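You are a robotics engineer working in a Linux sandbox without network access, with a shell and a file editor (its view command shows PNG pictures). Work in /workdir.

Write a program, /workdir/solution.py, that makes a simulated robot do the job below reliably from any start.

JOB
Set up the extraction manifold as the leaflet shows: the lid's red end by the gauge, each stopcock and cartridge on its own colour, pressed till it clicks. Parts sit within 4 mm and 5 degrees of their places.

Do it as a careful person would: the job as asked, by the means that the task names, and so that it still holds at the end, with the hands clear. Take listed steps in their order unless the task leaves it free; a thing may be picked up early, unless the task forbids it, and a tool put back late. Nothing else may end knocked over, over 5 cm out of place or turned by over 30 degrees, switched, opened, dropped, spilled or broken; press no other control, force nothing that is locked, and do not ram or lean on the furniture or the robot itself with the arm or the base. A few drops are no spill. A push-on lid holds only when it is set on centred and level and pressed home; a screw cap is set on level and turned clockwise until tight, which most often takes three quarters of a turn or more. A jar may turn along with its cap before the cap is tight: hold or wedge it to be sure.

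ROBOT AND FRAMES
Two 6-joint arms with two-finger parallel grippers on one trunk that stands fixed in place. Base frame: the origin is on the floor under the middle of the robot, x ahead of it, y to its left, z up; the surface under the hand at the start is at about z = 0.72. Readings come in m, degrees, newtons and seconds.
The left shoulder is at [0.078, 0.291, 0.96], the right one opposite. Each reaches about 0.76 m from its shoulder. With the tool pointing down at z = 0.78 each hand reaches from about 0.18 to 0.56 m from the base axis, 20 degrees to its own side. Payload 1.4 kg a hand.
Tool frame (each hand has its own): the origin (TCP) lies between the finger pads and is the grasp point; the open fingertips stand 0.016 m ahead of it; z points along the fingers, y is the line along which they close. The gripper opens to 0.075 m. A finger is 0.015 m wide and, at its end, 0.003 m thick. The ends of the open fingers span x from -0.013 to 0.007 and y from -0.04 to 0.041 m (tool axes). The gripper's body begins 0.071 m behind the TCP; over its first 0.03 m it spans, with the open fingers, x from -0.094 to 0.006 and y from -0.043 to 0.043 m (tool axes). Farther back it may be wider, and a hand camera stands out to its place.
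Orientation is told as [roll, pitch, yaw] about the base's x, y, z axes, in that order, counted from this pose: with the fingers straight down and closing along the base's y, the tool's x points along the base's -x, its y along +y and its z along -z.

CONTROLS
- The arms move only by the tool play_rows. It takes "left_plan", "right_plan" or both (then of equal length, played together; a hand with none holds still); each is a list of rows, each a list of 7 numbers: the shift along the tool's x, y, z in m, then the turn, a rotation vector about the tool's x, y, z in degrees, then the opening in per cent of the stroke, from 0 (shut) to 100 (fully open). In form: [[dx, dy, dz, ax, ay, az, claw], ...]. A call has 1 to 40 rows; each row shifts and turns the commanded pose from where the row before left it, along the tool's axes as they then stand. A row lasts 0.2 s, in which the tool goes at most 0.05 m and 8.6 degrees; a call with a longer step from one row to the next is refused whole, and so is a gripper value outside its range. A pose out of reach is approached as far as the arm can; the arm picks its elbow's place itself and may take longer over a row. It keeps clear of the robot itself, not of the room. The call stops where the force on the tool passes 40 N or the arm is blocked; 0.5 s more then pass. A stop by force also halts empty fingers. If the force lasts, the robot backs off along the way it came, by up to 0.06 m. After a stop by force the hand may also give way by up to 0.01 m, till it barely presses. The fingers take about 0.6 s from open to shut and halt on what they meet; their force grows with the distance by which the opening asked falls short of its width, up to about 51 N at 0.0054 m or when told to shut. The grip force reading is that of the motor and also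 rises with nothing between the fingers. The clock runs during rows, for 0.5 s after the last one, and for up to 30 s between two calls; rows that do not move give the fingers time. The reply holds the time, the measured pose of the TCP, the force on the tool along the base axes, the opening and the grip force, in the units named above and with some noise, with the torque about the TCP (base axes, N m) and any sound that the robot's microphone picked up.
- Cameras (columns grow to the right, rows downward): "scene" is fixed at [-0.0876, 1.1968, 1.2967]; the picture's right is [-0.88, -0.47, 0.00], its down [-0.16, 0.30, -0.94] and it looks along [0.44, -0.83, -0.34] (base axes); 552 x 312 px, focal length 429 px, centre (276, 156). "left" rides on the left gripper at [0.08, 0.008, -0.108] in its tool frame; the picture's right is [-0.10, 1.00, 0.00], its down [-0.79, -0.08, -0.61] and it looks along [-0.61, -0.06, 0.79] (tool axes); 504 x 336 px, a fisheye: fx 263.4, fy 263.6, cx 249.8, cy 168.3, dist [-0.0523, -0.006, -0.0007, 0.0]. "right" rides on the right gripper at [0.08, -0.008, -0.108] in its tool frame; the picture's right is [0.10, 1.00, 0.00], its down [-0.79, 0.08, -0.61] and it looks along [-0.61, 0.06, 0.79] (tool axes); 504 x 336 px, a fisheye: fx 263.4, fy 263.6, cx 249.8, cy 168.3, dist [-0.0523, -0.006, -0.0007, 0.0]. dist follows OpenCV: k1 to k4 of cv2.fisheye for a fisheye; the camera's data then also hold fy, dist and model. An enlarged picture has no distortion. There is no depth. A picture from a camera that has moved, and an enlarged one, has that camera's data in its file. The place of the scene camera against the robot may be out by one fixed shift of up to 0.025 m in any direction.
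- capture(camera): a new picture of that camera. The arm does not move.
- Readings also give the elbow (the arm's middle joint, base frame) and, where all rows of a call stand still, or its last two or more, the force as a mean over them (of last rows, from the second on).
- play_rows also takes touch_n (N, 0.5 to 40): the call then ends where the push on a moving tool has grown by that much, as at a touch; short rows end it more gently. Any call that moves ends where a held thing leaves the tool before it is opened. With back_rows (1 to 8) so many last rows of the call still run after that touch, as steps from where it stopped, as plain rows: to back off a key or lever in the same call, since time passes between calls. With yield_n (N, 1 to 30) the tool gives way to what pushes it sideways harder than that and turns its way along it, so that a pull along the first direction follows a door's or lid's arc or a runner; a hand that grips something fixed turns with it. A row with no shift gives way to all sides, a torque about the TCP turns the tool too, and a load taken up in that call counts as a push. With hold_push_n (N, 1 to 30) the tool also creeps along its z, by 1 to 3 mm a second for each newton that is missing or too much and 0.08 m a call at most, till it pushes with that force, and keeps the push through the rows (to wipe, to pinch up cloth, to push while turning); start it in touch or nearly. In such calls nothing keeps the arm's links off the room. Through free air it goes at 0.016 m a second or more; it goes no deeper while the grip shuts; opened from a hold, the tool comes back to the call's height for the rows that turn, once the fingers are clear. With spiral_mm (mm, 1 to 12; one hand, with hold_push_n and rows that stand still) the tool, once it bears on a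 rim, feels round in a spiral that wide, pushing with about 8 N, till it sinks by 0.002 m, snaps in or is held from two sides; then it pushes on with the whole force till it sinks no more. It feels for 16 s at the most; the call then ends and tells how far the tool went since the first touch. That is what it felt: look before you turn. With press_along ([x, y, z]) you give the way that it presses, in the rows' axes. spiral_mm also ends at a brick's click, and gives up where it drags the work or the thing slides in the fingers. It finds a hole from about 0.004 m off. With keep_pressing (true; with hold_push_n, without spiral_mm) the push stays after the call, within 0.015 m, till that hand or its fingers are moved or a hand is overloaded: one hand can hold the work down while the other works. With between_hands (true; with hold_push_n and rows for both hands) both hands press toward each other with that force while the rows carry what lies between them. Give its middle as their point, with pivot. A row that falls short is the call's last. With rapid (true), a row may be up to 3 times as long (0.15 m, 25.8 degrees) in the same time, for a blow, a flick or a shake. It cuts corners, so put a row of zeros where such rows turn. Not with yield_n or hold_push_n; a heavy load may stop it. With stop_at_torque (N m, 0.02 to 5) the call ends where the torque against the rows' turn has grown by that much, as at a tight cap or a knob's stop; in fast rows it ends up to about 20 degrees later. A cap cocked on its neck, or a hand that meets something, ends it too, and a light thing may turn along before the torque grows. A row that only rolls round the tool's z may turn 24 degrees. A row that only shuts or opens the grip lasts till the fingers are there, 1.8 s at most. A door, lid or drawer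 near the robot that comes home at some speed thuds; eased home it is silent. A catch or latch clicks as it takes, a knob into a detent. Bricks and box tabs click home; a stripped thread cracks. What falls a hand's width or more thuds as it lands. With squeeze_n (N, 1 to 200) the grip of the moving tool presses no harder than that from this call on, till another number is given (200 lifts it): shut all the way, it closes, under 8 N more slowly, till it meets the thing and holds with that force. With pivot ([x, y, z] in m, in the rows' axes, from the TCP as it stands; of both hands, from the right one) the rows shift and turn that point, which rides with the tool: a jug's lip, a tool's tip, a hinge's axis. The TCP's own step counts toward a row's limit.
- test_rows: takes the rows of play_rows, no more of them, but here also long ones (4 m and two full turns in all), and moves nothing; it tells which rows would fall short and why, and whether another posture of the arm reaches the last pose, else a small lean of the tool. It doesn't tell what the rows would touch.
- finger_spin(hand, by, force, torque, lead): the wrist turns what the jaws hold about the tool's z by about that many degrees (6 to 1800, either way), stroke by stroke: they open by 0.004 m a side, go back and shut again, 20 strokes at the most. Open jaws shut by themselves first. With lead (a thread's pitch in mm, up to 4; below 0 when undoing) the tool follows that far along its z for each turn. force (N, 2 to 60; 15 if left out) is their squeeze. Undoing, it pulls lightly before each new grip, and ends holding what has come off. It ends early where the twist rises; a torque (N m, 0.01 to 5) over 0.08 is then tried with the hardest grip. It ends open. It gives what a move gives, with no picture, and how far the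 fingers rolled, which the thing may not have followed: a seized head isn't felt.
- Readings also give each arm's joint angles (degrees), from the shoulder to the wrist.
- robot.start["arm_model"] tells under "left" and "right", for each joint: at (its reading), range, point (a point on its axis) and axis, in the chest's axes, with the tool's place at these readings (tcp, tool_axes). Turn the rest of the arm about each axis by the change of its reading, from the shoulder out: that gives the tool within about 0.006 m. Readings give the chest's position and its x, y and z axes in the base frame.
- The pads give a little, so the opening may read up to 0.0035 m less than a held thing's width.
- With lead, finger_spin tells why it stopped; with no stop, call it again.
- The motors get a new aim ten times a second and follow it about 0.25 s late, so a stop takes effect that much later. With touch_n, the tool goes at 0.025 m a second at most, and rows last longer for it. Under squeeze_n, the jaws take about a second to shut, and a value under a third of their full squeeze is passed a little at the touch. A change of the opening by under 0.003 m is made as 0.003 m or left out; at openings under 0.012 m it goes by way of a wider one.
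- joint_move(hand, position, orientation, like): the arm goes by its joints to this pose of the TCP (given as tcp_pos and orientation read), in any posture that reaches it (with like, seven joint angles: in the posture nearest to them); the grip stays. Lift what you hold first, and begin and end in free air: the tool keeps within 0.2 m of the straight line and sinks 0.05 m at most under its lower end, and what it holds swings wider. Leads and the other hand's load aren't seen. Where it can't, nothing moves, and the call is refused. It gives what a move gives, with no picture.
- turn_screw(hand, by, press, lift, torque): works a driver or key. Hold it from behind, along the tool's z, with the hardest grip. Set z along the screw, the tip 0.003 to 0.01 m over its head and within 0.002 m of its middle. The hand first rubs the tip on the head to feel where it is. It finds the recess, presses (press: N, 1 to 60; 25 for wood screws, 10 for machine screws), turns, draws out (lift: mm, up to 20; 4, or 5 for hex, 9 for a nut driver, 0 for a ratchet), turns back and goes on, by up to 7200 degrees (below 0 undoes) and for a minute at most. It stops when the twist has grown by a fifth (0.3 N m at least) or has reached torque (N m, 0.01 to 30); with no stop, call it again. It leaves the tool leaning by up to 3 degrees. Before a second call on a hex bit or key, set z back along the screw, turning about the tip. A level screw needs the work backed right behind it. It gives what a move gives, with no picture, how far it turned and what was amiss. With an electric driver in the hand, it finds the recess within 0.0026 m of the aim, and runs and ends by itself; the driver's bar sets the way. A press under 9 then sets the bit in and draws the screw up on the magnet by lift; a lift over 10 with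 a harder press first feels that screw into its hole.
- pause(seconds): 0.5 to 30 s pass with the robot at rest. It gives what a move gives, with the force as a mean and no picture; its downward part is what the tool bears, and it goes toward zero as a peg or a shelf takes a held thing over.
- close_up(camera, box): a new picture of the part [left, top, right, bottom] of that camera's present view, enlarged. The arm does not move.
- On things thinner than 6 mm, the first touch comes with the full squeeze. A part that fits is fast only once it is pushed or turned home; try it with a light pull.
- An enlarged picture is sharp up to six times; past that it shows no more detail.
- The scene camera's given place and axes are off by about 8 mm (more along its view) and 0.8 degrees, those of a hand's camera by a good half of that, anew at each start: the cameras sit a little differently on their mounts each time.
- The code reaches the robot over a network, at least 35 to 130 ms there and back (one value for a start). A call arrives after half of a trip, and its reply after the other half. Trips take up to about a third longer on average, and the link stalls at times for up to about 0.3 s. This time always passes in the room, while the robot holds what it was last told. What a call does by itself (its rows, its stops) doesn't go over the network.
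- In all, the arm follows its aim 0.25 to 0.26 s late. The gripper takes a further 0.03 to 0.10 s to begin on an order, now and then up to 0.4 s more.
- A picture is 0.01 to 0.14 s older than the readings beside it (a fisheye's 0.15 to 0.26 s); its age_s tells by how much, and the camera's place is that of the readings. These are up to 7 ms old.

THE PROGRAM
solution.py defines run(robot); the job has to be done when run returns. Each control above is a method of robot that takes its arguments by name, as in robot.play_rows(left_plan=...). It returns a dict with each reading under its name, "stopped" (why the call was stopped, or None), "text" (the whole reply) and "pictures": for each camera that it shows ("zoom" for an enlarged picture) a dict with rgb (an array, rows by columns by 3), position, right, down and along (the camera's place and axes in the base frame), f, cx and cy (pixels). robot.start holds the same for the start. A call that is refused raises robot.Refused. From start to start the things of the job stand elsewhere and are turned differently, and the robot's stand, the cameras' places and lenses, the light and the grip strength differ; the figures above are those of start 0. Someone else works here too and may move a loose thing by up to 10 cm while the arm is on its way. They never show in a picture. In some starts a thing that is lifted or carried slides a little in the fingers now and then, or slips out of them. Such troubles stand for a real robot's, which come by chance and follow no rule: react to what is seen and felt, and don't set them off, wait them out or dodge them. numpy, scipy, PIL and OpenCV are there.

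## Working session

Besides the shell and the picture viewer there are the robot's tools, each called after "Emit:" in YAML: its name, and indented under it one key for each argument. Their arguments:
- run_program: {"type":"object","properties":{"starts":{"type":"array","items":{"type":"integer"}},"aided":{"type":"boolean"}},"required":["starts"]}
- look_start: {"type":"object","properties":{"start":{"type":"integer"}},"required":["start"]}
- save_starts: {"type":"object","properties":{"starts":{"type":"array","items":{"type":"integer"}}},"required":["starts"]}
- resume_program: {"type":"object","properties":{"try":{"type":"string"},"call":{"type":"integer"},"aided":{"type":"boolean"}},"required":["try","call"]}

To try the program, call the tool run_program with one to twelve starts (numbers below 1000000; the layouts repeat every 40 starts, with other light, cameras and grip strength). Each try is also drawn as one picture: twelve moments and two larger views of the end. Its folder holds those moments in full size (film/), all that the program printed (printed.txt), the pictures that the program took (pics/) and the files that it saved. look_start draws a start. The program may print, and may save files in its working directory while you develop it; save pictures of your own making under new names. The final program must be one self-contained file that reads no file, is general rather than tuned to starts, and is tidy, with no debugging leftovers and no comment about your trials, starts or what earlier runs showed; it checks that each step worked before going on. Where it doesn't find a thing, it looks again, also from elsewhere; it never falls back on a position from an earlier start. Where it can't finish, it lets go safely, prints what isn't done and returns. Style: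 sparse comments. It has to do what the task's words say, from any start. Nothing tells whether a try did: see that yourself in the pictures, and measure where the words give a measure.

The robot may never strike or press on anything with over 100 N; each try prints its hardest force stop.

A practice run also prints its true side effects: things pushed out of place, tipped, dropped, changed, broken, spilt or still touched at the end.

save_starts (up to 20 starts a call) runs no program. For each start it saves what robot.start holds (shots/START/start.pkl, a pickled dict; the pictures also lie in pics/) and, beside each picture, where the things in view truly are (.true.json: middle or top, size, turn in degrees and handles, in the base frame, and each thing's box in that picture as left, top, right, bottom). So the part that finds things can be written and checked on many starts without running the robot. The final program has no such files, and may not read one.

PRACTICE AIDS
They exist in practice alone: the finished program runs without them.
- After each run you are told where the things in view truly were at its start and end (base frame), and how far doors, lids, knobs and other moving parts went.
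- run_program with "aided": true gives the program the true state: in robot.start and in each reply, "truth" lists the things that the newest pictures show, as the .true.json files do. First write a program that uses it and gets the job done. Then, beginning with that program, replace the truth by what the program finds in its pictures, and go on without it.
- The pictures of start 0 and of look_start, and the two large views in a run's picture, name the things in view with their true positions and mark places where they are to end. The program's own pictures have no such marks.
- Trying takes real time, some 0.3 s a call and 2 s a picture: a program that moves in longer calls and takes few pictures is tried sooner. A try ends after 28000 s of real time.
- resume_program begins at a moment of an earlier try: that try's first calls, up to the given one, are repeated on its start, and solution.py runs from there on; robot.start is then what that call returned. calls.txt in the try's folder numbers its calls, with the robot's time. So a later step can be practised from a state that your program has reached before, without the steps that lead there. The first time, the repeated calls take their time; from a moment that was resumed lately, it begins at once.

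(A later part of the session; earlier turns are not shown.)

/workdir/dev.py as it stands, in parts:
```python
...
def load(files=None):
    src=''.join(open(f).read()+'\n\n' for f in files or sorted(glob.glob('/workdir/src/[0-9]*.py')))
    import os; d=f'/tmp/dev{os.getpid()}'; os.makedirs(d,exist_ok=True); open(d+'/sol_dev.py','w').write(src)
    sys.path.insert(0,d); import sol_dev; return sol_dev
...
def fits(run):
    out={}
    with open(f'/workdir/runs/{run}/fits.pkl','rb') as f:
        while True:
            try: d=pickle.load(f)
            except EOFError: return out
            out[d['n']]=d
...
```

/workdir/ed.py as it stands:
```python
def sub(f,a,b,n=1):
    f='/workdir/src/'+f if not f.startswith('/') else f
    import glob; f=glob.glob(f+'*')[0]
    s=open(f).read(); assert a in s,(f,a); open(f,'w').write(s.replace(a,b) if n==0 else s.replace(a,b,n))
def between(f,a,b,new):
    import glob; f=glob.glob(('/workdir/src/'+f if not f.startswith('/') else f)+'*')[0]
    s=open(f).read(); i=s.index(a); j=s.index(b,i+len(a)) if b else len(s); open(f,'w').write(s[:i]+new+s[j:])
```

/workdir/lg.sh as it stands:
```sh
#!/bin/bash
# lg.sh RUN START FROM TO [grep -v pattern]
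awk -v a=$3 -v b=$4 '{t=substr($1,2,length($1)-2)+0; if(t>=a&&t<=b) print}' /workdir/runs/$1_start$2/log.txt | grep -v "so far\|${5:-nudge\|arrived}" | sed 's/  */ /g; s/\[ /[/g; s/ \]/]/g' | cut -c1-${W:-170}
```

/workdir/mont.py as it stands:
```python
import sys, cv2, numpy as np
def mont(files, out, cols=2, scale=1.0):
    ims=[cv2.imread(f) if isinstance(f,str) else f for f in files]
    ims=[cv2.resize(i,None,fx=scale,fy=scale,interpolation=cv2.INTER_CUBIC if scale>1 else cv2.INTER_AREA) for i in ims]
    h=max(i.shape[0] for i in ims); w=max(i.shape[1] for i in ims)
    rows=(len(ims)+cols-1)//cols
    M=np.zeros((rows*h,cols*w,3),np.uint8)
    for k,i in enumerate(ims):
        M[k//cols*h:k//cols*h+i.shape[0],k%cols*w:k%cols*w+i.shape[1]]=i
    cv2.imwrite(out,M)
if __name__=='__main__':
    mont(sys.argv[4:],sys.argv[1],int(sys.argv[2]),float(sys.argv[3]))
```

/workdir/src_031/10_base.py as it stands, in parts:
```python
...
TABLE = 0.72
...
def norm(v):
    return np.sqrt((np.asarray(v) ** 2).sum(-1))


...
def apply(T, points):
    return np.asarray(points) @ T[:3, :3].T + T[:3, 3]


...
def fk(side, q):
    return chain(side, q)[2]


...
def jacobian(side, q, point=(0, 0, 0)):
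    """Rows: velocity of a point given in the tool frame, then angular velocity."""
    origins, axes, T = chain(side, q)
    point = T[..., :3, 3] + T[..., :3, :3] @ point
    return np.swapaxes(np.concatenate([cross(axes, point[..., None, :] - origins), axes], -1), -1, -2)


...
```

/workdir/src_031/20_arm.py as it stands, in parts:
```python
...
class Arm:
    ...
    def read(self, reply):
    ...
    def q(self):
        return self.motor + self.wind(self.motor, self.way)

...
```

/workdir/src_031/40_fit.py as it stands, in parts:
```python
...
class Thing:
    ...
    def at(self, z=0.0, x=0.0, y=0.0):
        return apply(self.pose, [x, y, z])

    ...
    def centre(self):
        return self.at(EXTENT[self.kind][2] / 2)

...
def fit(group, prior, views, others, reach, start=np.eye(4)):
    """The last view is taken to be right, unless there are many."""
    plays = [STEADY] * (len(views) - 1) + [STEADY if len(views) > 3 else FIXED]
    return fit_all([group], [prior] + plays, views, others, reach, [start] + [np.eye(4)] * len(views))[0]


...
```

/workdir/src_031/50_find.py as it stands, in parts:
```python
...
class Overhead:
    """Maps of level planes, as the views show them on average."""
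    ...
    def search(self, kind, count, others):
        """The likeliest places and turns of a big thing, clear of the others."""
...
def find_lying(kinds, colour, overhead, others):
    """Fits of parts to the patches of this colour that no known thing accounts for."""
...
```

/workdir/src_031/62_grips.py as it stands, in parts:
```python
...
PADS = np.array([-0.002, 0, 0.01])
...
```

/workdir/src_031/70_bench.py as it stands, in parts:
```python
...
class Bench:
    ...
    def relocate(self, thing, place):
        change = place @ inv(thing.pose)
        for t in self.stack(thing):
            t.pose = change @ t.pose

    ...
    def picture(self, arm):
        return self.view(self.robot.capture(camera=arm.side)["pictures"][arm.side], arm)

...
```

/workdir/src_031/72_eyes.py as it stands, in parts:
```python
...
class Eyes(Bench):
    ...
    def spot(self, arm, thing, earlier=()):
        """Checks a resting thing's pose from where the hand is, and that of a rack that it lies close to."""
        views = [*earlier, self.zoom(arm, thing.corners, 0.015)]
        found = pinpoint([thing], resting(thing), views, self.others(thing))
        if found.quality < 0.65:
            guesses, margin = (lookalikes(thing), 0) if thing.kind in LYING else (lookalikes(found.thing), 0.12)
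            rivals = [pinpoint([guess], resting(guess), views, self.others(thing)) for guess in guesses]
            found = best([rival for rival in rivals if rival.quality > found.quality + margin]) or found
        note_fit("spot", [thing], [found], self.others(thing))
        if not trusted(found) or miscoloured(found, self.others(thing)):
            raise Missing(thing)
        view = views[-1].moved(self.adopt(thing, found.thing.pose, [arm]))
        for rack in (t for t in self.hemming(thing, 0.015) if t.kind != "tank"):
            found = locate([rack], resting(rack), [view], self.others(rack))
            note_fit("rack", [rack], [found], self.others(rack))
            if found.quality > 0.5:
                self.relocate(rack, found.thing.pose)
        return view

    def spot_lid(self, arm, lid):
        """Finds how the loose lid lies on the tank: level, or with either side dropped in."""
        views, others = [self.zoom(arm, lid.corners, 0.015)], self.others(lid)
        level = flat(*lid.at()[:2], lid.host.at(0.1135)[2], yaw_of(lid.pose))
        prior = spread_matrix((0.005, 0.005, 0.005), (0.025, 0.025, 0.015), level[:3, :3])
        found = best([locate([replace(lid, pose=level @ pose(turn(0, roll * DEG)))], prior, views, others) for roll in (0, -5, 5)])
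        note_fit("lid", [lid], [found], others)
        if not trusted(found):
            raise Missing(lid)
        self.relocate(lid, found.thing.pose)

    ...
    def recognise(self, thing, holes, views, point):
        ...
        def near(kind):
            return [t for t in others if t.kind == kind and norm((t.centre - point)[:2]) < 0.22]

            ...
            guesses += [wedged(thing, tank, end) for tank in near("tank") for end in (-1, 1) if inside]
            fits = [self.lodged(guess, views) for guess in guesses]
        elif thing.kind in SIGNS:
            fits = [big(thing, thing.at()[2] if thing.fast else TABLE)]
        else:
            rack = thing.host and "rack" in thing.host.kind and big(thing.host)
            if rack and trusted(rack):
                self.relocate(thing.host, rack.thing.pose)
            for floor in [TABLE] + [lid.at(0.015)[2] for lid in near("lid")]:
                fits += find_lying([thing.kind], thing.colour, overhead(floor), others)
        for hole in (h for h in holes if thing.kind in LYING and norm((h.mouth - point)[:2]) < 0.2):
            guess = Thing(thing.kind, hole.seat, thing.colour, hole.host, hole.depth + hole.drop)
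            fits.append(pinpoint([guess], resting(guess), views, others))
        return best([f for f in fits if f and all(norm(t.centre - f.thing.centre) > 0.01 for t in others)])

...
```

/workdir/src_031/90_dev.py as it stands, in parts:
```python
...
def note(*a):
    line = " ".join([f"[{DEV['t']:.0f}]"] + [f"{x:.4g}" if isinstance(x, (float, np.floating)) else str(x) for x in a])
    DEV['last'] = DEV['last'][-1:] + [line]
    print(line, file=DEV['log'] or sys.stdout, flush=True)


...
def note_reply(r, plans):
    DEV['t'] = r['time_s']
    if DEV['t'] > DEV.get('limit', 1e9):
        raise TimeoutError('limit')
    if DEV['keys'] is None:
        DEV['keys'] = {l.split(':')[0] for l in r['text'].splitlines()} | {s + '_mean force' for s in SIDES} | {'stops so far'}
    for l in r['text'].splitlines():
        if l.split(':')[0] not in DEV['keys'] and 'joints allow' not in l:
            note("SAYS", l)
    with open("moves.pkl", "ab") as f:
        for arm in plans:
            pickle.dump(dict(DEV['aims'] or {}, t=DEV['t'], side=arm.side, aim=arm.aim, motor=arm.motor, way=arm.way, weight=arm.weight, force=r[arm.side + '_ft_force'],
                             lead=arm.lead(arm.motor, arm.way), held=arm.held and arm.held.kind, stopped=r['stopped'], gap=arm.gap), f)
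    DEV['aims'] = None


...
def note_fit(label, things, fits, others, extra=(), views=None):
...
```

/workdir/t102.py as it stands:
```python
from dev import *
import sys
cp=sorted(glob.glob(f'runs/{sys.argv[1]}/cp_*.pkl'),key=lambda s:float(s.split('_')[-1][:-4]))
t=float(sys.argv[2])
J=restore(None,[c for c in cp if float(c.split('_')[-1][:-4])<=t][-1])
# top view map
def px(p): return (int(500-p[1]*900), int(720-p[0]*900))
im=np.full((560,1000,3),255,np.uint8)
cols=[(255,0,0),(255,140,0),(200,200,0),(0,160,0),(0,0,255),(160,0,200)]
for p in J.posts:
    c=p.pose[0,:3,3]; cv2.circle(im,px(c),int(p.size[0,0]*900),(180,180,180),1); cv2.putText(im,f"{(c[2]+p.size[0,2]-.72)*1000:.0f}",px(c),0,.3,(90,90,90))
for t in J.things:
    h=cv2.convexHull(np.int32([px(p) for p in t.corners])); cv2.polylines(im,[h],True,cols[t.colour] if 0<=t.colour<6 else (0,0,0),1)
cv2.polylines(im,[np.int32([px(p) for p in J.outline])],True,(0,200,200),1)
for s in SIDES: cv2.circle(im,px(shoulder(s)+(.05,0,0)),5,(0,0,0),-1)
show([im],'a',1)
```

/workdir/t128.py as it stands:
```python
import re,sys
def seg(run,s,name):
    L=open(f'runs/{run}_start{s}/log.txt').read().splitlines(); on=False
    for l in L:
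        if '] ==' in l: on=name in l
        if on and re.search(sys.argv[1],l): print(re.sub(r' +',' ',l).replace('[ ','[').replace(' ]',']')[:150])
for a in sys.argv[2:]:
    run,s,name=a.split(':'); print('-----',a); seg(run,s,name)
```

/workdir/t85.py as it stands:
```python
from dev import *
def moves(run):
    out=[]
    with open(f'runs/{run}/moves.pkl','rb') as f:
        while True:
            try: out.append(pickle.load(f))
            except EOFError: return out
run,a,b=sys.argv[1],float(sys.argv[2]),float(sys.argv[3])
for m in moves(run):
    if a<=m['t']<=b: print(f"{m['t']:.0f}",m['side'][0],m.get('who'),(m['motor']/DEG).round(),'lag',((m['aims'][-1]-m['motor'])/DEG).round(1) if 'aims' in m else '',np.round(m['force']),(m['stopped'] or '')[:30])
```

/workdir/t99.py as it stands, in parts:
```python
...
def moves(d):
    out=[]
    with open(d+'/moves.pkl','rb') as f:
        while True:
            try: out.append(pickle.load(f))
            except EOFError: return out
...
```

```bash
cd /workdir; ./lg.sh 031 88 1110 1175 "nudge\|arrived" | head -50; python3 t102.py 031_start88 1110; ls runs/031_start88/f1[01][0-9]_spot*; grep -i "cartridge green\|green cart" runs/031_start88/*.txt | head -3 | cut -c1-200
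```

```text
[1110] SAYS heard: snap
[1110] press 18 11.75 [-1.69 2.26 -7.67] None
[1114] leave 0 -0.05 -0.1 -0.3 -2
[1115] CHECKPOINT blue stopcock call 681 cpu 94 wall 1825
[1115] == purple stopcock 0 5
[1115] leg right 6.81 tilt 70 [12.11 -0. 40.38] w0.013 to lid [0.56 0.04 0.85]
[1115] travel right 18 [-38.46 57.41 70.74 71.23 84.04 20.08]
[1122] fit115 spot purple stopcock q0.74 [1.15 1.1 0.66] [1.96 -3.82 2.03]
[1124] fit116 spot purple stopcock q0.70 0.76/201 0.65/207 [-0.29 -0.91 -0.12] [-0.71 0.98 -0.08]
[1128] aimed 3 [-0.84 0.7] [0.5 -0.08 -0.45]
[1132] aimed 2 [4.84 -3.88] [-0.62 -1.66 -0.52]
[1135] SAYS heard: thud
[1135] shut 0 [-14.15 0. 1.15] -3.106
[1135] TROUBLE the fingers did not close on the purple stopcock [0.34 -0.48 0.73]
[1139] leg right 7.701 tilt 90 [10. -0. 36.5] w0.013 to lid [0.56 0.04 0.85]
[1139] travel right 6 [-36.14 37.52 101.29 40.37 88.37 21.26]
[1142] fit117 spot purple stopcock q0.73 [-2.56 -0.62 1.29] [-7.61 10.52 9.42]
[1142] leg right 7.581 tilt 90 [9.91 1.31 36.5] w0.013 to lid [0.56 0.04 0.85]
[1142] travel right 4 [-32.87 39.1 98.24 43.85 93.41 15.04]
[1147] fit118 spot purple stopcock q0.72 0.74/203 0.73/207 [0.01 -0.32 -0.54] [-0.53 0.3 -0.04]
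[1147] aimed 0 [-0.11 -0.48] [-0.3 -0.06 -0.05]
[1151] aimed 2 [1.18 -0.68] [-0.29 -0.58 0.02]
[1154] shut 0.0119 [-2.13 0. -1.69] -0.8196
[1156] fit119 hold purple stopcock q0.78 [-0.13 0.13 -0.21] [0.71 -0. 0.81]
[1156] seat 1.393 lid 67.5 0
[1156] travel left 13 [25. -22. 112. 75. 90. 0.]
[1160] travel right 29 [48.54 54.91 88.41 -52.42 149.72 2.37]
[1167] watch left 0.0445
[1167] travel left 27 [-2.37 35.74 63.21 68.87 42.96 -105.37]
[1174] fit120 sight purple stopcock q0.64 0.66/129 0.65/137 [-0.95 0.14 -0.61] [0.5 0.65 -0.44]
[1174] fit120 sight lid q0.74 0.73/465 0.79/172 [1.6 -0.32 -0.94] [0.37 0.64 -0.07]
runs/031_start88/f105_spot0.jpg
runs/031_start88/f106_spot0.jpg
runs/031_start88/f106_spot1.jpg
runs/031_start88/f108_spot0.jpg
runs/031_start88/f109_spot0.jpg
runs/031_start88/f109_spot1.jpg
runs/031_start88/f115_spot0.jpg
runs/031_start88/f116_spot0.jpg
runs/031_start88/f116_spot1.jpg
runs/031_start88/f117_spot0.jpg
runs/031_start88/f118_spot0.jpg
runs/031_start88/f118_spot1.jpg
runs/031_start88/log.txt:[1602] == green cartridge 0 5
runs/031_start88/log.txt:[1621] fit161 spot green cartridge q0.06 [ 1.35  0.29 -1.18] [ 0.04  0.05 -0.44]
runs/031_start88/log.txt:[1621] TROUBLE the green cartridge is not where it was [ 0.42 -0.5   0.73]
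```

```bash
cd /workdir; python3 mont.py v/b.png 3 0.7 v/a.png runs/031_start88/f115_spot0.jpg runs/031_start88/f117_spot0.jpg; python3 t85.py 031_start88 1122 1138 | cut -c1-220
```

```text
1124 r follow [-37.  60.  71.  65.  85.  22.] lag [ 0.3  1.2  0.7 -0.8 -0.7 -0.3] [ 1. -0.  2.] 
1126 r nudge [-37.  60.  71.  66.  85.  22.] lag [ 0.2  1.1  0.6  0.7  0.7 -0.3] [-0. -0.  1.] 
1127 r nudge [-37.  60.  71.  65.  86.  22.] lag [ 0.2  1.1  0.6 -1.   0.5 -0.2] [-2.  0.  3.] 
1128 r nudge [-37.  60.  71.  65.  86.  23.] lag [ 0.2  1.1  0.6 -0.8  0.5  0.7] [-0.  0.  2.] 
1130 r follow [-37.  61.  71.  64.  86.  23.] lag [ 0.2  1.9 -0.  -1.5  0.2  0.1] [-2.  1.  4.] 
1131 r nudge [-37.  62.  71.  64.  86.  23.] lag [ 0.2  1.9  0.  -2.3  0.6 -0.7] [-6.  4.  5.] 
1132 r nudge [-37.  61.  71.  64.  86.  22.] lag [ 0.1  1.9  0.  -2.2  0.6 -0.6] [-5.  4.  6.] 
1133 r follow [-37.  63.  71.  66.  85.  22.] lag [-0.1  2.1 -0.2 -2.3  0.9 -0.2] [-4.  4.  5.] 
1135 r grip [-37.  63.  71.  67.  85.  22.] lag [-0.1  2.   0.3 -3.4  0.7 -0.2] [-3.  4.  7.] 
1137 r grip [-37.  64.  71.  65.  85.  22.] lag [-0.1  0.8  0.4 -1.6  0.7 -0.1] [-3.  2.  3.] 
```

View /workdir/v/b.png

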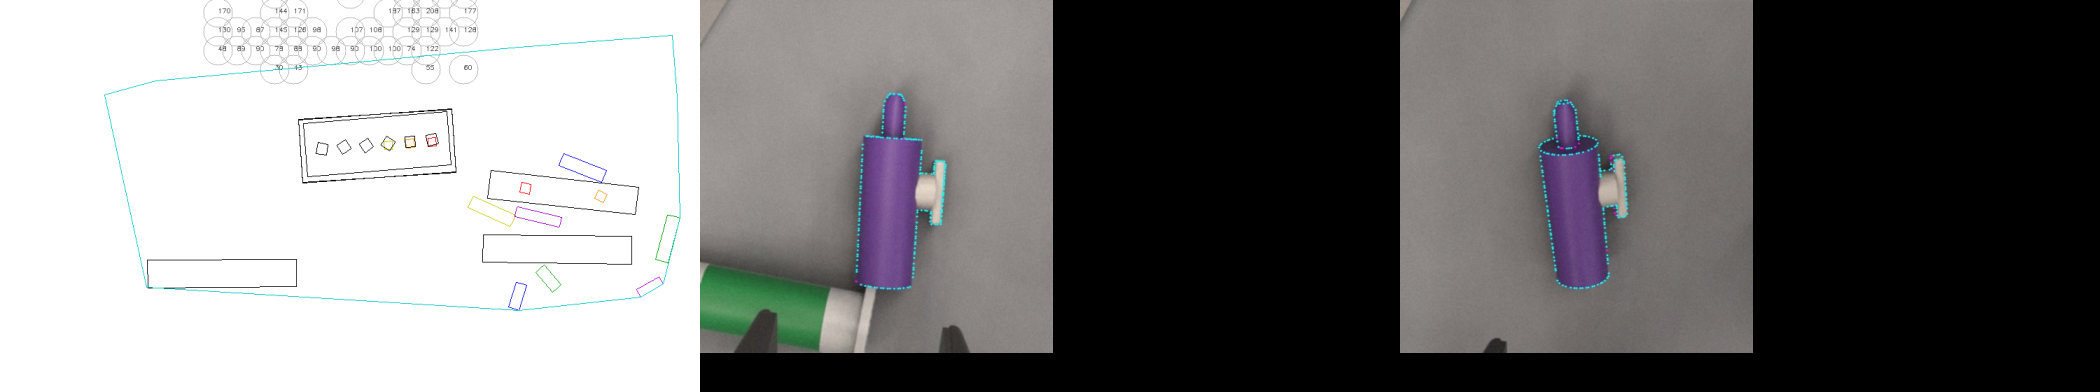

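```bash
cd /workdir; cat src/50_find.py | sed -n 1,178p
```

```text
# ---------------------------------------------------------------- finding things

BENCH = ((0.2, -0.66), (0.82, 0.76))
CELL = 0.003
LIGHT, SHADE, PIT, HULL, BRIGHT = range(20, 25)


def spots(cue, z, size, xs, ys=(0,), weight=1.0):
    return [((cue, z, size), x, y, weight / len(xs) / len(ys)) for x in xs for y in ys]


# What gives each big thing away from above: its body (cue, height, weight), and its spots.
SIGNS = {
    "lid": (LIGHT, 15, 1, [s for colour, x in enumerate(row(35)) for s in spots(colour, 32, 15, [x], weight=0.3)]),
    "carrier": (LIGHT, 4, 1, spots(PIT, 67, 14, row(35), weight=2)),
    "vial rack": (SHADE, 30, 1, spots(PIT, 92, 14, row(40), weight=2)),
    "tank": (HULL, 0, 1, spots(PIT, 4, 13, (-104, 104), (-35, 35), 2)),
    "stopcock rack": (SHADE, 18, 1.5, spots(PIT, 18, 7, row(40), weight=4)),
    "cartridge rack": (SHADE, 25, 1, spots(PIT, 30, 13, row(40), weight=2) + spots(BRIGHT, 56, 8, row(40), weight=0.8)
                       + spots(BRIGHT, 56, 8, row(40)[1:] - 20, weight=-0.6)),
}


def slid(image, x, y):
    """The map as it is that far off, in millimetres."""
    move = np.array([[1, 0, -x / CELL / 1000], [0, 1, -y / CELL / 1000]])
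    return cv2.warpAffine(image, move, image.shape[::-1], flags=cv2.INTER_NEAREST, borderMode=cv2.BORDER_REPLICATE)


class Overhead:
    """Maps of level planes, as the views show them on average."""

    def __init__(self, views, region, floor=TABLE):
        self.views, self.floor, self.planes, self.maps = views, floor, {}, {}
        self.xy = np.stack(np.meshgrid(*(a + CELL * np.arange((b - a) // (4 * CELL) * 4) for a, b in zip(*region))), -1)

    def plane(self, height):
        if height not in self.planes:
            coarse = cv2.resize(self.xy, None, fx=0.25, fy=0.25)
            P = np.dstack([coarse, np.full(coarse.shape[:2], self.floor + height / 1000)])
            self.planes = dict([*self.planes.items()][-2:] + [(height, [])])
            for v in self.views:
                away = norm(P - v.eye)
                weight = np.clip(1.3 - away / 0.6, 0, 1) ** 2 * (v.eye[2] - P[..., 2] > 0.35 * away)
                fine = cv2.resize(np.dstack([v.project(P), weight]).astype(np.float32), None, fx=4, fy=4)
                where = v.sees(fine[..., :2]) & (fine[..., 2] > 0)
                if where.any():
                    self.planes[height].append((where, fine[where, 2], hsv_of(sample(v.balanced, fine[where, :2]))))
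        return self.planes[height]

    def map(self, cue, height, size=3):
        key = cue, height, size
        if key not in self.maps:
            self.maps[key] = self._map(*key)
        return self.maps[key]

    def _map(self, cue, height, size):
        if cue == PIT:
            light = self.map(LIGHT, height)
            rim = np.min([slid(light, *size * heading(a)[:2]) for a in np.arange(0, 360, 30) * DEG], 0)
            return cv2.dilate(np.clip(rim - self.map(LIGHT, height, size // 2), 0, 0.4), np.ones((2 + size // 10,) * 2))
        if size > 3:
            return cv2.GaussianBlur(self.map(cue, height), (0, 0), size / 3000 / CELL)
        if cue == HULL:
            return self.map(GLASS, 4) * self.map(GLASS, 110)
        if cue == BRIGHT:
            return np.max([self.map(colour, height) for colour in range(6)], 0)
        if cue == SHADE:
            return np.clip(-self.map(LIGHT, height), 0, 0.4)
        total, weights = np.zeros((2,) + self.xy.shape[:2], np.float32)
        for where, weight, hsv in self.plane(height):
            total[where] += weight * (np.minimum(hsv[:, 2] * (1 - hsv[:, 1] / 2), 1.5) - 1 if cue == LIGHT else likeness(cue, hsv))
            weights[where] += weight
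        return total / (weights + 0.03)

    def peaks(self, score, least):
        tops = (score == cv2.dilate(score, np.ones((7, 7)))) & (score > least)
        return [(s, *xy) for s, xy in zip(score[tops], self.xy[tops])]

    def search(self, kind, count, others):
        """The likeliest places and turns of a big thing, clear of the others."""
        free, found = (self.xy[..., 0] > 0.255).astype(np.float32), []
        cue, height, weight, marks = SIGNS[kind]
        length, width = 1000 * EXTENT[kind][:2]
        body, along = self.map(cue, height, 10), row(length / 6)
        for other in others:
            local = abs((self.xy - other.pose[:2, 3]) @ other.pose[:2, :2])
            free[(local < np.array(EXTENT[other.kind][:2]) / 2 + 0.008).all(-1)] = 0
        for yaw in np.arange(0, 360 if kind == "lid" else 180, 2) * DEG:
            R = turn(2, yaw)[:2, :2]

            def mean(image, xs, ys):
                return sum(slid(image, *R @ (x, y)) for x in xs for y in ys) / len(xs) / len(ys)

            sides = np.maximum(*(mean(body, along, [s * (width / 2 + 12)]) for s in (1, -1)))
            ends = mean(body, (-length / 2 - 12, length / 2 + 12), [0])
            score = weight * (mean(body, along, (12 - width / 2, width / 2 - 12)) - 0.7 * sides - 0.3 * ends)
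            score += sum(share * mean(self.map(*key), [x], [y]) for key, x, y, share in marks)
            score *= mean(free, (-80, 0, 80), [0]) > 0.99
            found += [(*peak, yaw) for peak in self.peaks(score, max(0.6 * score.max(), 0.05))]
        kept = []
        for _, x, y, yaw in sorted(found, reverse=True):
            if len(kept) < count and all(math.hypot(x - a, y - b) > 0.02 or abs(wrap(2 * (yaw - c))) > 0.5 for a, b, c in kept):
                kept.append((x, y, yaw))
        return [flat(x, y, self.floor, yaw) for x, y, yaw in kept]


def best_views(thing, views, count):
    """The views that show the thing largest and from above."""
    def worth(v):
        points = apply(thing.pose, np.array(list(product((-0.5, 0, 0.5), [0], (0, 1)))) * EXTENT[thing.kind])
        away = v.eye - thing.centre
        return v.sees(v.project(points)).mean() ** 2 * min(v.lens.f[0], 600) / norm(away) * max(unit(away)[2], 0) ** 0.5
    return [v for w, v in sorted(((worth(v), v) for v in views), key=lambda pair: pair[0])[-count:] if w > 50]


def best_fit(guesses, views, others, prior, reach, count=4):
    seen = [(guess, best_views(guess, views, count)) for guess in guesses]
    return best([fit([guess], prior(guess), shown_in, others, reach) for guess, shown_in in seen if shown_in])


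def on_bench(thing):
    return spread_matrix((0.02, 0.02, 0.003), (0.002, 0.002, 0.2))


def upright(thing):
    return spread_matrix((0.003, 0.003, 0.001), (0.03, 0.03, 1))


def lying(thing):
    return spread_matrix((0.001, 0.01, 0.01), (0.3, 0.01, 0.6), frame_along(thing.axis, EZ))


def find_big(kind, overhead, others):
    found = None
    for count, place in enumerate(overhead.search(kind, 12, others)):
        if count < 4 or not found or found.quality < 0.45:
            found = best(filter(None, [found, best_fit([Thing(kind, place)], overhead.views, others, on_bench, 0.008, 6)]))
    if found and kind == "tank":
        ends = [best_fit([Thing(kind, found.thing.pose @ flat(0, 0, 0, yaw))], overhead.views, others, on_bench, 0.004, 8) for yaw in (0, math.pi)]
        found = max(filter(None, ends), key=lambda end: end.quality + 0.3 * gauge_quality(end), default=None)
    return found


def gauge_quality(found):
    """How well the tank's gauge and hose barb show where the fit has them."""
    scores = [score for view in found.views for o in outlines_of([found.thing], view, [], 0.002) for score in o.scores()[(o.k > 0) & (o.k < 4)]]
    return sum(scores) / (len(scores) + 10)


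def laid(kind, colour, x, y, yaw, roll, floor):
    """A part on its side, with the middle of its colour at x and y."""
    middle, height, slope = LYING[kind]
    R = turn(2, yaw) @ turn(1, math.pi / 2 - slope) @ turn(2, roll + math.pi)
    return Thing(kind, pose(R, (x, y, floor + height) - R[:, 2] * middle), colour)


def find_lying(kinds, colour, overhead, others):
    """Fits of parts to the patches of this colour that no known thing accounts for."""
    patches = overhead.map(AMBER if colour == UNKNOWN else colour, 9)
    found = []
    for _, x, y in sorted(overhead.peaks(cv2.GaussianBlur(patches, (0, 0), 2), 0.3), reverse=True)[:4]:
        near = (norm(overhead.xy - (x, y)) < 0.024) * np.maximum(patches - 0.25, 0)
        points, weights = overhead.xy[near > 0], near[near > 0]
        x, y = np.average(points, 0, weights)
        long = np.linalg.eigh(np.cov(points.T, aweights=weights, ddof=0))[1][:, 1]
        guesses = [laid(kind, colour, x, y, math.atan2(long[1], long[0]) + flip, roll, overhead.floor) for kind in kinds
                   for flip in (0, math.pi) for roll in ((0.5, 2.6) if kind == "stopcock" else (0,))]
        found.append(best_fit(guesses, overhead.views, others, lying, 0.005, 3))
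    return [f for f in found if f]


def find_standing(kind, colour, overhead, rack, others):
    patches = overhead.map(colour, round(1000 * (SEAT[kind] + LYING[kind][0])) + 4, 6)
    shown = {x: patches.flat[norm(overhead.xy - rack.at(x=x)[:2]).argmin()] for x in row(0.04)}
    guesses = [Thing(kind, rack.pose @ flat(x, 0, SEAT[kind], yaw), colour, rack, SUNK[kind]) for x in shown if shown[x] > 0.25
               for yaw in ((0, math.pi) if kind == "stopcock" else (0,))]
    return list(filter(None, [best_fit(guesses, overhead.views, others, upright, 0.003)]))
```

```bash
cd /workdir; cat > t129.py <<'E'
from dev import *
rows=[]
for f in sorted(glob.glob('runs/028_*/moves.pkl')+glob.glob('runs/03*/moves.pkl')):
    M=[]
    with open(f,'rb') as h:
        while True:
            try: M.append(pickle.load(h))
            except EOFError: break
    log=open(f.replace('moves.pkl','log.txt')).read().splitlines()
    ev=[(float(l[1:l.index(']')]),l) for l in log if re.search(r'\] shut|landed on',l)]
    for t,l in ev:
        i=max(k for k,m in enumerate(M) if round(m['t'])<=t)
        side=M[i]['side']; fol=[m for m in M[max(0,i-9):i+1] if m.get('who')=='follow' and m['side']==side]
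        if len(fol)<2: continue
        def up(m):
            J=jacobian(m['side'],m['motor'],PADS); return -1000*(J@(m['aim']-m['motor']-m['lead']))[:3]
        z=apply(fk(side,fol[-1]['motor']),PADS)[2]
        rows.append((f.split('/')[1],t,z,up(fol[-2]),up(fol[-1]),l[l.index(']')+2:][:40]))
a=np.array([r[3][2] for r in rows]); low=np.array([r[2]<0.745 for r in rows])
for m in low,~low: print(m.sum(),np.percentile(a[m],[1,10,50,90,97,99,100]))
for r in rows:
    if r[3][2]>4.5 or 'landed' in r[5]: print(r[0],r[1],round(r[2],3),r[3].round(1),r[4].round(1),re.sub(' +',' ',r[5]))
E
python3 t129.py | cut -c1-150 | head -70
```

```text
416 [-4.63 -1.38  0.59  2.33  3.77  6.48 21.3 ]
680 [-5.62 -1.21  0.78  2.62  8.17 20.22 23.25]
028_start101 1449.0 0.726 [ 4.6 -5.2  4.6] [ 2.  -1.5  4.2] shut 0.0138 [-0.14 -0. -2.46] -0.3838
028_start102 456.0 0.766 [-0.6 -3.4  8.2] [-4.5 -2.  -7.4] shut 0.03 [-0.08 -0. -3.92] -0.04785
028_start269 1582.0 0.734 [ 3.  -2.8  6.1] [ 5.1 -5.   8.2] shut 0.0139 [ 0.08 0. -1.37] 0.3993
028_start32 424.0 0.869 [ 2.6  0.  14.9] [-0.7 -0.8  1.1] shut 0.0278 [ 1.11 0. -0.1 ] 0.1834
028_start33 1228.0 0.892 [ 1.7  0.6 10.9] [-0.3  2.8 -1.5] shut 0.0111 [-0.4 0. 0.22] -0.5434
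028_start33 1849.0 0.787 [0.4 0.2 1.8] [ 2.  -3.2  4.6] TROUBLE the fingers landed on something 
028_start33 1951.0 0.79 [-0.6 -2.9  5. ] [ 0.7 -5.8  8.6] shut 0.0138 [-1.46 -0. -0.19] -0.00762
028_start35 828.0 0.892 [ 2.   0.8 10.7] [ 0.4  2.9 -2.7] shut 0.0118 [-1.1 0. -0.54] -0.7926
028_start35 1132.0 0.893 [1.7 1.8 8.8] [ 0.5  2.9 -2.3] shut 0.0111 [-0.73 0. -0.22] -0.4578
028_start35 1176.0 0.727 [ 0.9 -1.1 18.7] [13.1  4.2  8.6] shut 0.0137 [ 0.21 0. -3.45] -0.6194
028_start36 1534.0 0.757 [ 0.1 -1.6 19.1] [11.2  1.6 30.2] TROUBLE the fingers landed on something 
028_start36 1570.0 0.758 [-1.2  1.7 20.2] [10.2  6.2 31.2] TROUBLE the fingers landed on something 
028_start36 1604.0 0.76 [-1.1  1.7 20.6] [11.1  3.5 31.8] TROUBLE the fingers landed on something 
028_start36 1637.0 0.758 [-1.2  1.2 19.6] [10.4  4.5 30.7] TROUBLE the fingers landed on something 
028_start36 1669.0 0.758 [-1.2  1.8 19.8] [ 9.8  4.9 30.5] TROUBLE the fingers landed on something 
028_start36 1702.0 0.759 [-2.   3.7 21.9] [10.1  7.7 33. ] TROUBLE the fingers landed on something 
028_start36 1734.0 0.758 [-0.1 -1.1 20.4] [17.9  3.6 35.7] TROUBLE the fingers landed on something 
028_start36 1770.0 0.728 [-1.5  2.1 21.3] [10.1  7.1  8.4] shut 0.0136 [ 2.16 0. -5.15] -0.3228
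028_start37 479.0 0.754 [ 2.8 -3.1  4.8] [ 0.3 -4.9 -2.9] shut 0.0292 [0.29 0. 0.14] 0.05243
028_start38 1096.0 0.77 [ 1.6 -1.1  4.7] [-0.3  1.8 -2.6] shut 0.0113 [-0.28 0. -0.56] -0.08683
028_start38 1229.0 0.774 [ 1.2 -2.3  6.1] [-0.2  0.2  0.7] shut 0.012 [-1.79 -0. -0.86] -0.8914
028_start38 1454.0 0.77 [-0.  -1.7  4.5] [-2.4  0.8 -1.9] shut 0.0135 [0.11 0. 1.06] -0.4968
028_start39 494.0 0.883 [-0.2 -3.2  4.8] [-1.1 -2.9  1.6] shut 0.0295 [1.47 0. 0.51] -0.1387
030_start119 1005.0 0.747 [ 5.2 -4.8 13.7] [10.4 -5.7 20.7] TROUBLE the fingers landed on something 
030_start119 2037.0 0.752 [12.7  1.5 17.3] [19.8  4.2 30. ] TROUBLE the fingers landed on something 
030_start309 765.0 0.73 [-1.2  0.5  8.4] [ 1.9 -0.4  2.9] shut 0.0402 [-8.48 0. -4.96] -2.579
030_start40 670.0 0.897 [ 0.6 -1.9  9.2] [-1.3 -2.2  0.8] shut 0.0114 [-0.61 -0. 1.89] -0.7209
030_start41 1214.0 0.725 [ 4.9 -5.8  7.5] [10.3 -6.6  9.9] shut 0.014 [ 1.22 -0. 0.02] 0.6113
030_start42 1054.0 0.731 [3.7 1.4 6. ] [ 3.3 -1.3  6. ] shut 0.0139 [0.9 0. 1.01] -0.00784
030_start43 1326.0 0.751 [16.2 -6.6 20.6] [ 26.2 -14.9  36.5] TROUBLE the fingers landed on something 
030_start44 631.0 0.734 [ 0.8 -1.4  6.6] [ 7.6  3.9 10.1] shut 0.0092 [3.16 0. 2.97] 0.5168
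030_start51 1011.0 0.807 [ 6.8 -1.8 23.2] [ 7.3 -4.  27.4] TROUBLE the fingers landed on something 
030_start76 1566.0 0.757 [-1.2  0.8 19. ] [11.5  3.6 30.8] TROUBLE the fingers landed on something 
030_start76 1610.0 0.756 [-0.6  1.8 21.1] [11.9  6.7 33.1] TROUBLE the fingers landed on something 
030_start76 1653.0 0.757 [-0.  -0.  19.6] [12.8  1.1 30.7] TROUBLE the fingers landed on something 
030_start79 1955.0 0.735 [ 3.4 -6.2  5. ] [ 3.9 -6.6  5.3] shut 0.014 [ 1.12 0. -0.92] 0.8962
031_start52 1169.0 0.759 [-0.3  0.5 20.4] [ 7.4 -6.4 28.6] TROUBLE the fingers landed on something 
031_start54 1184.0 0.785 [ 5.1 -1.1  8.1] [4.3 0.1 8. ] shut 0.0132 [ 1.57 0. -0.28] -0.367
031_start54 1272.0 0.784 [6.  4.9 5.9] [6.4 4.3 5.8] shut 0.0134 [ 0.38 -0. -3.42] 0.2787
031_start55 1318.0 0.789 [1.3 0.6 5.1] [ 1.1 -1.2  6.2] shut 0.0136 [-1.28 -0. 0.26] 0.04358
031_start88 1135.0 0.733 [-2.9  2.1  4.8] [-3.1  6.5  8.3] shut 0 [-14.15 0. 1.15] -3.106
```

```bash
cd /workdir; cat > t130.py <<'E'
from dev import *
for f in sorted(glob.glob('runs/02[2-9]_*/log.txt')+glob.glob('runs/03*/log.txt')):
    L=open(f).read().splitlines(); run=f.split('/')[1]; F=None
    for i,l in enumerate(L):
        m=re.search(r'fit(\d+) search (\w+ (?:stopcock|cartridge)) q([\d.]+)',l)
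        if m and float(m[3])>0.33:
            F=F or fits(run); d=F[int(m[1])]; P=d['found'][0]['pose']
            nxt=next((re.search(r'q([-\d.]+)',k)[1] for k in L[i+1:] if 'spot '+m[2] in k),None)
            if P[2,3]>0.76 or float(m[3])<0.6 or nxt is None or float(nxt)<0.5: print(run,m[1],m[2],m[3],'z',round(P[2,3],3),'up',round(P[2,2],1),'next',nxt)
E
python3 t130.py
```

```text
022_start14 198 yellow cartridge 0.43 z 0.726 up 1.0 next 0.64
022_start16 88 green stopcock 0.59 z 0.727 up 0.0 next 0.73
022_start48 138 yellow stopcock 0.59 z 0.727 up -0.0 next None
022_start48 181 red cartridge 0.46 z 0.888 up 1.0 next 0.17
022_start48 183 red cartridge 0.46 z 0.851 up 0.0 next None
022_start49 75 orange stopcock 0.54 z 0.726 up -0.1 next 0.01
022_start49 119 green stopcock 0.35 z 0.852 up 1.0 next 0.62
023_start21 118 orange stopcock 0.44 z 0.852 up -0.1 next 0.00
023_start21 122 orange stopcock 0.71 z 0.726 up 0.0 next None
023_start21 124 blue stopcock 0.56 z 0.727 up -0.0 next 0.71
023_start22 142 red cartridge 0.54 z 0.727 up 0.1 next 0.77
023_start27 78 orange stopcock 0.45 z 0.727 up 0.0 next 0.44
023_start27 98 orange stopcock 0.43 z 0.852 up 1.0 next 0.43
023_start27 103 orange stopcock 0.47 z 0.727 up 0.0 next 0.79
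023_start27 192 green cartridge 0.56 z 0.729 up 1.0 next 0.75
028_start102 119 red cartridge 0.53 z 0.726 up 0.1 next 0.79
028_start268 158 orange cartridge 0.34 z 0.881 up 1.0 next 0.87
030_start119 156 purple stopcock 0.57 z 0.884 up 1.0 next 0.76
030_start42 126 yellow cartridge 0.39 z 0.85 up 0.1 next 0.07
030_start42 150 yellow cartridge 0.37 z 0.851 up 0.0 next 0.17
030_start42 161 yellow cartridge 0.51 z 0.876 up 1.0 next 0.17
030_start79 102 green stopcock 0.40 z 0.728 up -0.0 next 0.49
031_start88 193 green cartridge 0.40 z 0.851 up 0.1 next 0.22
031_start88 196 green cartridge 0.47 z 0.851 up 0.1 next None
```

```bash
cd /workdir; cat > e136.py <<'E'
from ed import *
sub('72','''    def spot_lid(self, arm, lid):''','''    def spot_neighbours(self, arm, thing):
        """Takes note of parts that have come to lie beside this one."""
        overhead = Overhead([self.picture(arm)], (thing.centre[:2] - 0.08, thing.centre[:2] + 0.08))
        for colour in range(6):
            loose = {t.kind: t for t in self.things if t.colour == colour and t is not thing and not t.fast}
            others = self.others(*loose.values())
            for found in find_lying(loose, colour, overhead, others) if loose else ():
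                part = loose[found.thing.kind]
                note_fit("beside", [part], [found], others)
                if found.quality > 0.55 and all(norm(t.centre - found.thing.centre) > 0.005 for t in self.others()):
                    note("MOVED", part)
                    part.pose, part.host, part.depth, part.lost = found.thing.pose, None, 0.0, False

    def spot_lid(self, arm, lid):''')
sub('72','''                self.relocate(rack, found.thing.pose)
        return view''','''                self.relocate(rack, found.thing.pose)
        if not thing.upright and not earlier:
            self.spot_neighbours(arm, thing)
        return view''')
sub('72','''            for floor in [TABLE] + [lid.at(0.015)[2] for lid in near("lid")]:
                fits += find_lying([thing.kind], thing.colour, overhead(floor), others)
''','''            for floor, least in [(TABLE, 0)] + [(lid.at(0.015)[2], 0.55) for lid in near("lid")]:
                fits += [f for f in find_lying([thing.kind], thing.colour, overhead(floor), others) if f.quality > least]
''')
E
PYTHONPATH=/workdir python3 e136.py; grep -n CHECKPOINT runs/031_start89/log.txt | sed -n 10,12p;  grep -n CHECKPOINT runs/031_start86/log.txt | sed -n 12p; grep -n CHECKPOINT runs/031_start56/log.txt | grep -i "stopcock"; python3 t128.py "==|leg|seat|sight [a-z]* stopcock q|hold|PECK|press|SAYS|TROUBLE|STUCK" "031:88:yellow stopcock" "031:88:blue stopcock" "031:56:red stopcock" "031:53:red stopcock" "030:43:stopcock" | grep -v "^\[[0-9]*\] press" | head -120
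```

```text
479:[672] CHECKPOINT red stopcock call 440 cpu 58 wall 1141
521:[734] CHECKPOINT orange stopcock call 475 cpu 63 wall 1242
597:[843] CHECKPOINT yellow stopcock call 539 cpu 71 wall 1407
646:[826] CHECKPOINT yellow stopcock call 567 cpu 71 wall 1407
478:[612] CHECKPOINT red stopcock call 432 cpu 56 wall 1094
549:[727] CHECKPOINT yellow stopcock call 493 cpu 63 wall 1273
652:[853] CHECKPOINT green stopcock call 579 cpu 78 wall 1466
749:[995] CHECKPOINT blue stopcock call 660 cpu 91 wall 1655
822:[1082] CHECKPOINT purple stopcock call 720 cpu 100 wall 1788
933:[1221] CHECKPOINT orange stopcock call 810 cpu 113 wall 1979
----- 031:88:yellow stopcock
[939] == yellow stopcock 0 5
[939] leg right 2.532 tilt 45 [-11.28 3.02 42.36] w0.013 to lid [0.57 -0.06 0.85]
[955] fit100 hold yellow stopcock q0.78 [0.65 1.18 2.34] [0.99 -0.71 3.48]
[955] seat 1.955 lid 0 0
[971] fit101 sight yellow stopcock q0.65 0.86/55 0.56/88 [0.25 1.35 -0.51] [0.43 -0.62 -3.88]
[971] seat 1.628 lid 0 0
[974] fit102 sight yellow stopcock q0.60 0.77/85 0.50/111 [-0.01 0.2 -0.07] [-0.24 -0.69 20.92]
[974] seat 3.657 lid 0 0
[978] fit103 sight yellow stopcock q0.69 0.85/53 0.65/127 [-0.13 -0.51 0.16] [0.32 0.68 -17.09]
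[985] fit104 sight yellow stopcock q0.60 0.77/55 0.56/139 [-0.2 -0.99 0.45] [-2.96 1.17 20.61]
[995] PECK stopcock lid 0 [-0.32 -0.21 -11.38]
[1000] SAYS stopped in row 4 (right hand): the arm was blocked; the commanded pose is now the measured one
[1005] SAYS heard: snap
[1005] SAYS stopped in row 7 (right hand): the arm was blocked; the commanded pose is now the measured one
----- 031:88:blue stopcock
[1011] == blue stopcock 0 5
[1011] leg right 8.83 tilt -180 [10.59 -4.91 20.5] w0.041 to None [0.39 -0.06 0.73]
[1035] fit107 hold blue stopcock q0.72 [0.59 -0.08 0.23] [-0.14 1.12 -1.13]
[1035] seat 1.477 None 30 0
[1050] leg left 4.323 tilt 62 [12.35 -0. 41.9] w0.013 to lid [0.56 0.01 0.85]
[1070] fit110 hold blue stopcock q0.87 [-0.11 -0.14 0.17] [-0.93 0.24 0.4]
[1070] seat 2.997 lid 0 0
[1080] fit111 sight blue stopcock q0.76 0.78/63 0.78/135 [0.07 -0.16 0.07] [-0.05 0.22 0.79]
[1080] seat 2.623 lid 0 0
[1083] fit112 sight blue stopcock q0.79 0.77/69 0.83/126 [-0.06 -0.08 -0.06] [0.33 -0.14 -15.58]
[1083] seat 4.927 lid 0 0
[1086] fit113 sight blue stopcock q0.79 0.71/66 0.86/140 [-0.04 0.13 0.07] [0.4 0.14 15.61]
[1093] fit114 sight blue stopcock q0.78 0.78/66 0.83/77 [-0.06 -0.72 0.03] [-0.83 0.15 5.45]
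[1106] PECK stopcock lid 0 [-0.93 -1.82 -10.54]
[1110] SAYS heard: snap
----- 031:56:red stopcock
[476] == red stopcock 0 5
[476] leg left 5.097 tilt 70 [10.49 -6.06 40.38] w0.013 to lid [0.54 0.25 0.85]
[496] fit61 hold red stopcock q0.84 [-0.5 -0.95 0.44] [1.06 2.29 0.4]
[496] seat 0.3828 lid -15 0
[507] fit62 sight red stopcock q0.73 0.84/65 0.71/168 [0.16 0.02 0.05] [-0.17 0.12 1.55]
[513] fit63 sight red stopcock q0.76 0.86/65 0.74/161 [-0.07 0.01 -0.01] [0.18 -0.32 -0.32]
[519] PECK stopcock lid 0 [-0.34 1.08 -9.29]
[524] fit64 sight red stopcock q0.67 0.75/102 0.64/178 [0.78 1.2 1.35] [-0.4 -0.11 3.76]
[524] leg left 0.3399 tilt 30 [7.77 5.96 39.53] w0.013 to lid [0.54 0.25 0.85]
[540] fit67 hold red stopcock q0.58 [0.3 0.35 -0.28] [-0.34 -0.56 6.37]
[540] seat 0.1034 lid 0 0
[551] fit68 sight red stopcock q0.66 0.76/51 0.65/92 [0.6 0.28 -0.34] [-0.04 0.35 -3.43]
[551] seat 0.091 lid 0 0
[553] fit69 sight red stopcock q0.64 0.69/51 0.64/103 [-0.21 -0.02 0.14] [-0.77 -0.15 39.46]
[553] seat 0.3696 lid 0 0
[558] fit70 sight red stopcock q0.57 0.76/79 0.44/91 [-0.06 -0.01 -0.05] [0.85 0.06 -40.42]
[558] TROUBLE the hand is far from its aim [0.54 0.25 0.9]
[558] seat 0.1563 lid 0 0
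[571] fit71 sight red stopcock q0.64 0.62/66 0.69/89 [-0.02 0.03 0.04] [0.3 0.29 -21.33]
[571] seat 0.2264 lid 0 0
[583] fit72 sight red stopcock q0.69 0.88/37 0.64/86 [-0.04 -0.09 -0.01] [0.22 -0.02 -5.29]
[583] seat 0.2388 lid 0 0
[586] fit73 sight red stopcock q0.70 0.91/37 0.65/84 [-0.29 -0.44 0.26] [0.62 -0. -15.93]
[592] fit74 sight red stopcock q0.66 0.87/38 0.61/84 [0.02 -0.06 0.] [1.53 -0.14 -15.84]
[600] PECK stopcock lid 0 [-0.76 1.39 -9.28]
[606] SAYS heard: snap
----- 031:53:red stopcock
[547] == red stopcock 0 5
[547] leg right 13.11 tilt -180 [11.39 2.55 20.5] w0.041 to None [0.4 -0.07 0.73]
[569] fit57 hold red stopcock q0.81 [0.3 0.13 0.71] [2.59 0.67 -1.43]
[569] seat 0.404 None -150 0
[580] leg right 8.836 tilt 55 [10.62 6.13 35.67] w0.013 to stopcock rack [0.42 -0.13 0.73]
[588] leg right 9.112 tilt 70 [11.7 -3.14 40.38] w0.013 to lid [0.63 0.1 0.85]
[602] fit61 hold red stopcock q0.83 [0.3 -1.75 2.81] [-2. 5.46 -0.69]
[602] seat 0.5469 lid -30 0
[614] fit62 sight red stopcock q0.77 0.71/148 0.87/120 [1.03 0.18 0.14] [0.86 -2.33 -13.27]
[614] seat 0.4488 lid -45 0
[617] fit63 sight red stopcock q0.76 0.72/137 0.85/123 [-0.28 -0.14 0.02] [0.03 -0.08 -1.25]
[623] fit64 sight red stopcock q0.76 0.72/149 0.84/121 [-0.3 -0.2 -0.06] [-0.07 0.06 1.21]
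[632] PECK stopcock lid 0 [-0.24 0.1 -9.99]
[638] fit65 sight red stopcock q0.76 0.73/146 0.80/140 [1.19 2.16 2.42] [0.62 -0.04 -5.17]
[638] leg left 4.591 tilt 62 [9.8 -7.52 41.9] w0.013 to lid [0.63 0.1 0.85]
[661] fit68 hold red stopcock q0.72 [0.2 0.24 0.94] [-0.16 -0.06 -1.46]
[661] seat 5.881 lid 0 0
[671] fit69 sight red stopcock q0.79 0.89/70 0.77/145 [0.69 0.65 -0.05] [0.4 -0.5 -0.47]
[671] seat 10.81 lid -7.5 0
[685] fit70 sight red stopcock q0.78 0.83/72 0.79/164 [0.4 0.17 -0.06] [0.54 -0.86 -1.98]
[692] PECK stopcock lid 0 [-0.19 -1.08 -10.35]
[697] SAYS stopped in row 4 (left hand): the arm was blocked; the commanded pose is now the measured one
[702] SAYS heard: snap
[702] SAYS stopped in row 7 (left hand): the arm was blocked; the commanded pose is now the measured one
----- 030:43:stopcock
[518] == red stopcock 0 5
[518] leg left 5.201 tilt 70 [11.19 -4.64 40.38] w0.013 to lid [0.52 0.2 0.85]
[538] fit61 hold red stopcock q0.87 [0.41 0.64 1.07] [5.36 1.29 2.07]
[538] seat 0.3568 lid -15 0
[550] fit62 sight red stopcock q0.73 0.86/64 0.70/146 [1.78 -3.38 0.44] [1.1 -0.37 -24.85]
[559] PECK stopcock lid 0 [2.61 -1.35 -0.5]
[561] fit63 sight red stopcock q0.71 0.86/61 0.68/167 [-1.41 3.49 -0.5] [-0.96 -0.11 13.61]
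[564] fit64 sight red stopcock q0.64 0.71/83 0.63/164 [2.68 -5.73 0.88] [-0.05 -0.54 3.01]
[571] PECK stopcock lid 1 [-0.8 0.07 -7.79]
[577] fit65 sight red stopcock q0.75 0.83/92 0.73/179 [-2.95 8.1 1.07] [-0.3 0.14 2.01]
[577] leg left 0.2615 tilt 30 [6.93 6.93 39.53] w0.013 to lid [0.52 0.2 0.85]
[596] fit68 hold red stopcock q0.45 [0.35 -0.15 -1.03] [-1.63 0.26 10.74]
[596] seat 0.1521 lid 0 0
[603] fit69 sight red stopcock q0.67 0.88/64 0.57/102 [-0.15 0.01 0.2] [0.26 -0.01 -9.99]
[603] seat 0.1018 lid 0 0
[605] fit70 sight red stopcock q0.70 0.85/68 0.64/103 [0.06 0.05 -0.05] [0.07 0.1 -0.44]
[612] fit71 sight red stopcock q0.71 0.87/68 0.63/98 [-0.19 -0.01 0.1] [0.09 0.09 0.58]
[617] PECK stopcock lid 0 [-0.79 -0.69 -1.05]
[618] fit72 sight red stopcock q0.68 0.81/66 0.64/110 [-0.03 0.05 0.02] [0.01 0.07 6.29]
[628] PECK stopcock lid 1 [-0.94 -0.44 -8.73]
[631] SAYS heard: snap
[635] == orange stopcock 0 5
[635] leg left 6.389 tilt -180 [6.62 -9.46 20.5] w0.041 to None [0.32 -0.07 0.73]
[660] fit75 hold orange stopcock q0.38 [1.71 -1.3 0.65] [4.98 -1.55 -1.53]
[660] seat 0.4135 None -4.962e-15 0
[671] leg left 1.203 tilt -60 [4.06 -9.8 38.23] w0.013 to lid [0.49 0.21 0.85]
[676] leg right 5.088 tilt 70 [11.7 3.14 40.38] w0.013 to lid [0.49 0.21 0.85]
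[694] fit79 hold orange stopcock q0.83 [0.11 -0.79 1.2] [1.34 -6.3 1.12]
[694] seat 0.3447 lid 75 0
[703] fit80 sight orange stopcock q0.58 0.62/153 0.55/149 [3.77 5.62 0.44] [-0.96 -0.62 0.58]
[705] fit81 sight orange stopcock q0.77 0.72/145 0.85/153 [-3.71 -5.24 -0.56] [0.53 0.99 -0.95]
[709] PECK stopcock lid 0 [-1.26 0.19 -10.77]
[715] fit82 sight orange stopcock q0.55 0.69/140 0.42/144 [5.48 4.69 2.67] [-0.55 -0.86 -10.71]
[715] leg left 0.4641 tilt 15 [2.62 -6.31 41.11] w0.013 to lid [0.49 0.21 0.85]
[735] fit85 hold orange stopcock q0.44 [0.2 0.3 0.26] [-0.32 -0.1 0.94]
[735] seat 0.2855 lid 0 0
```

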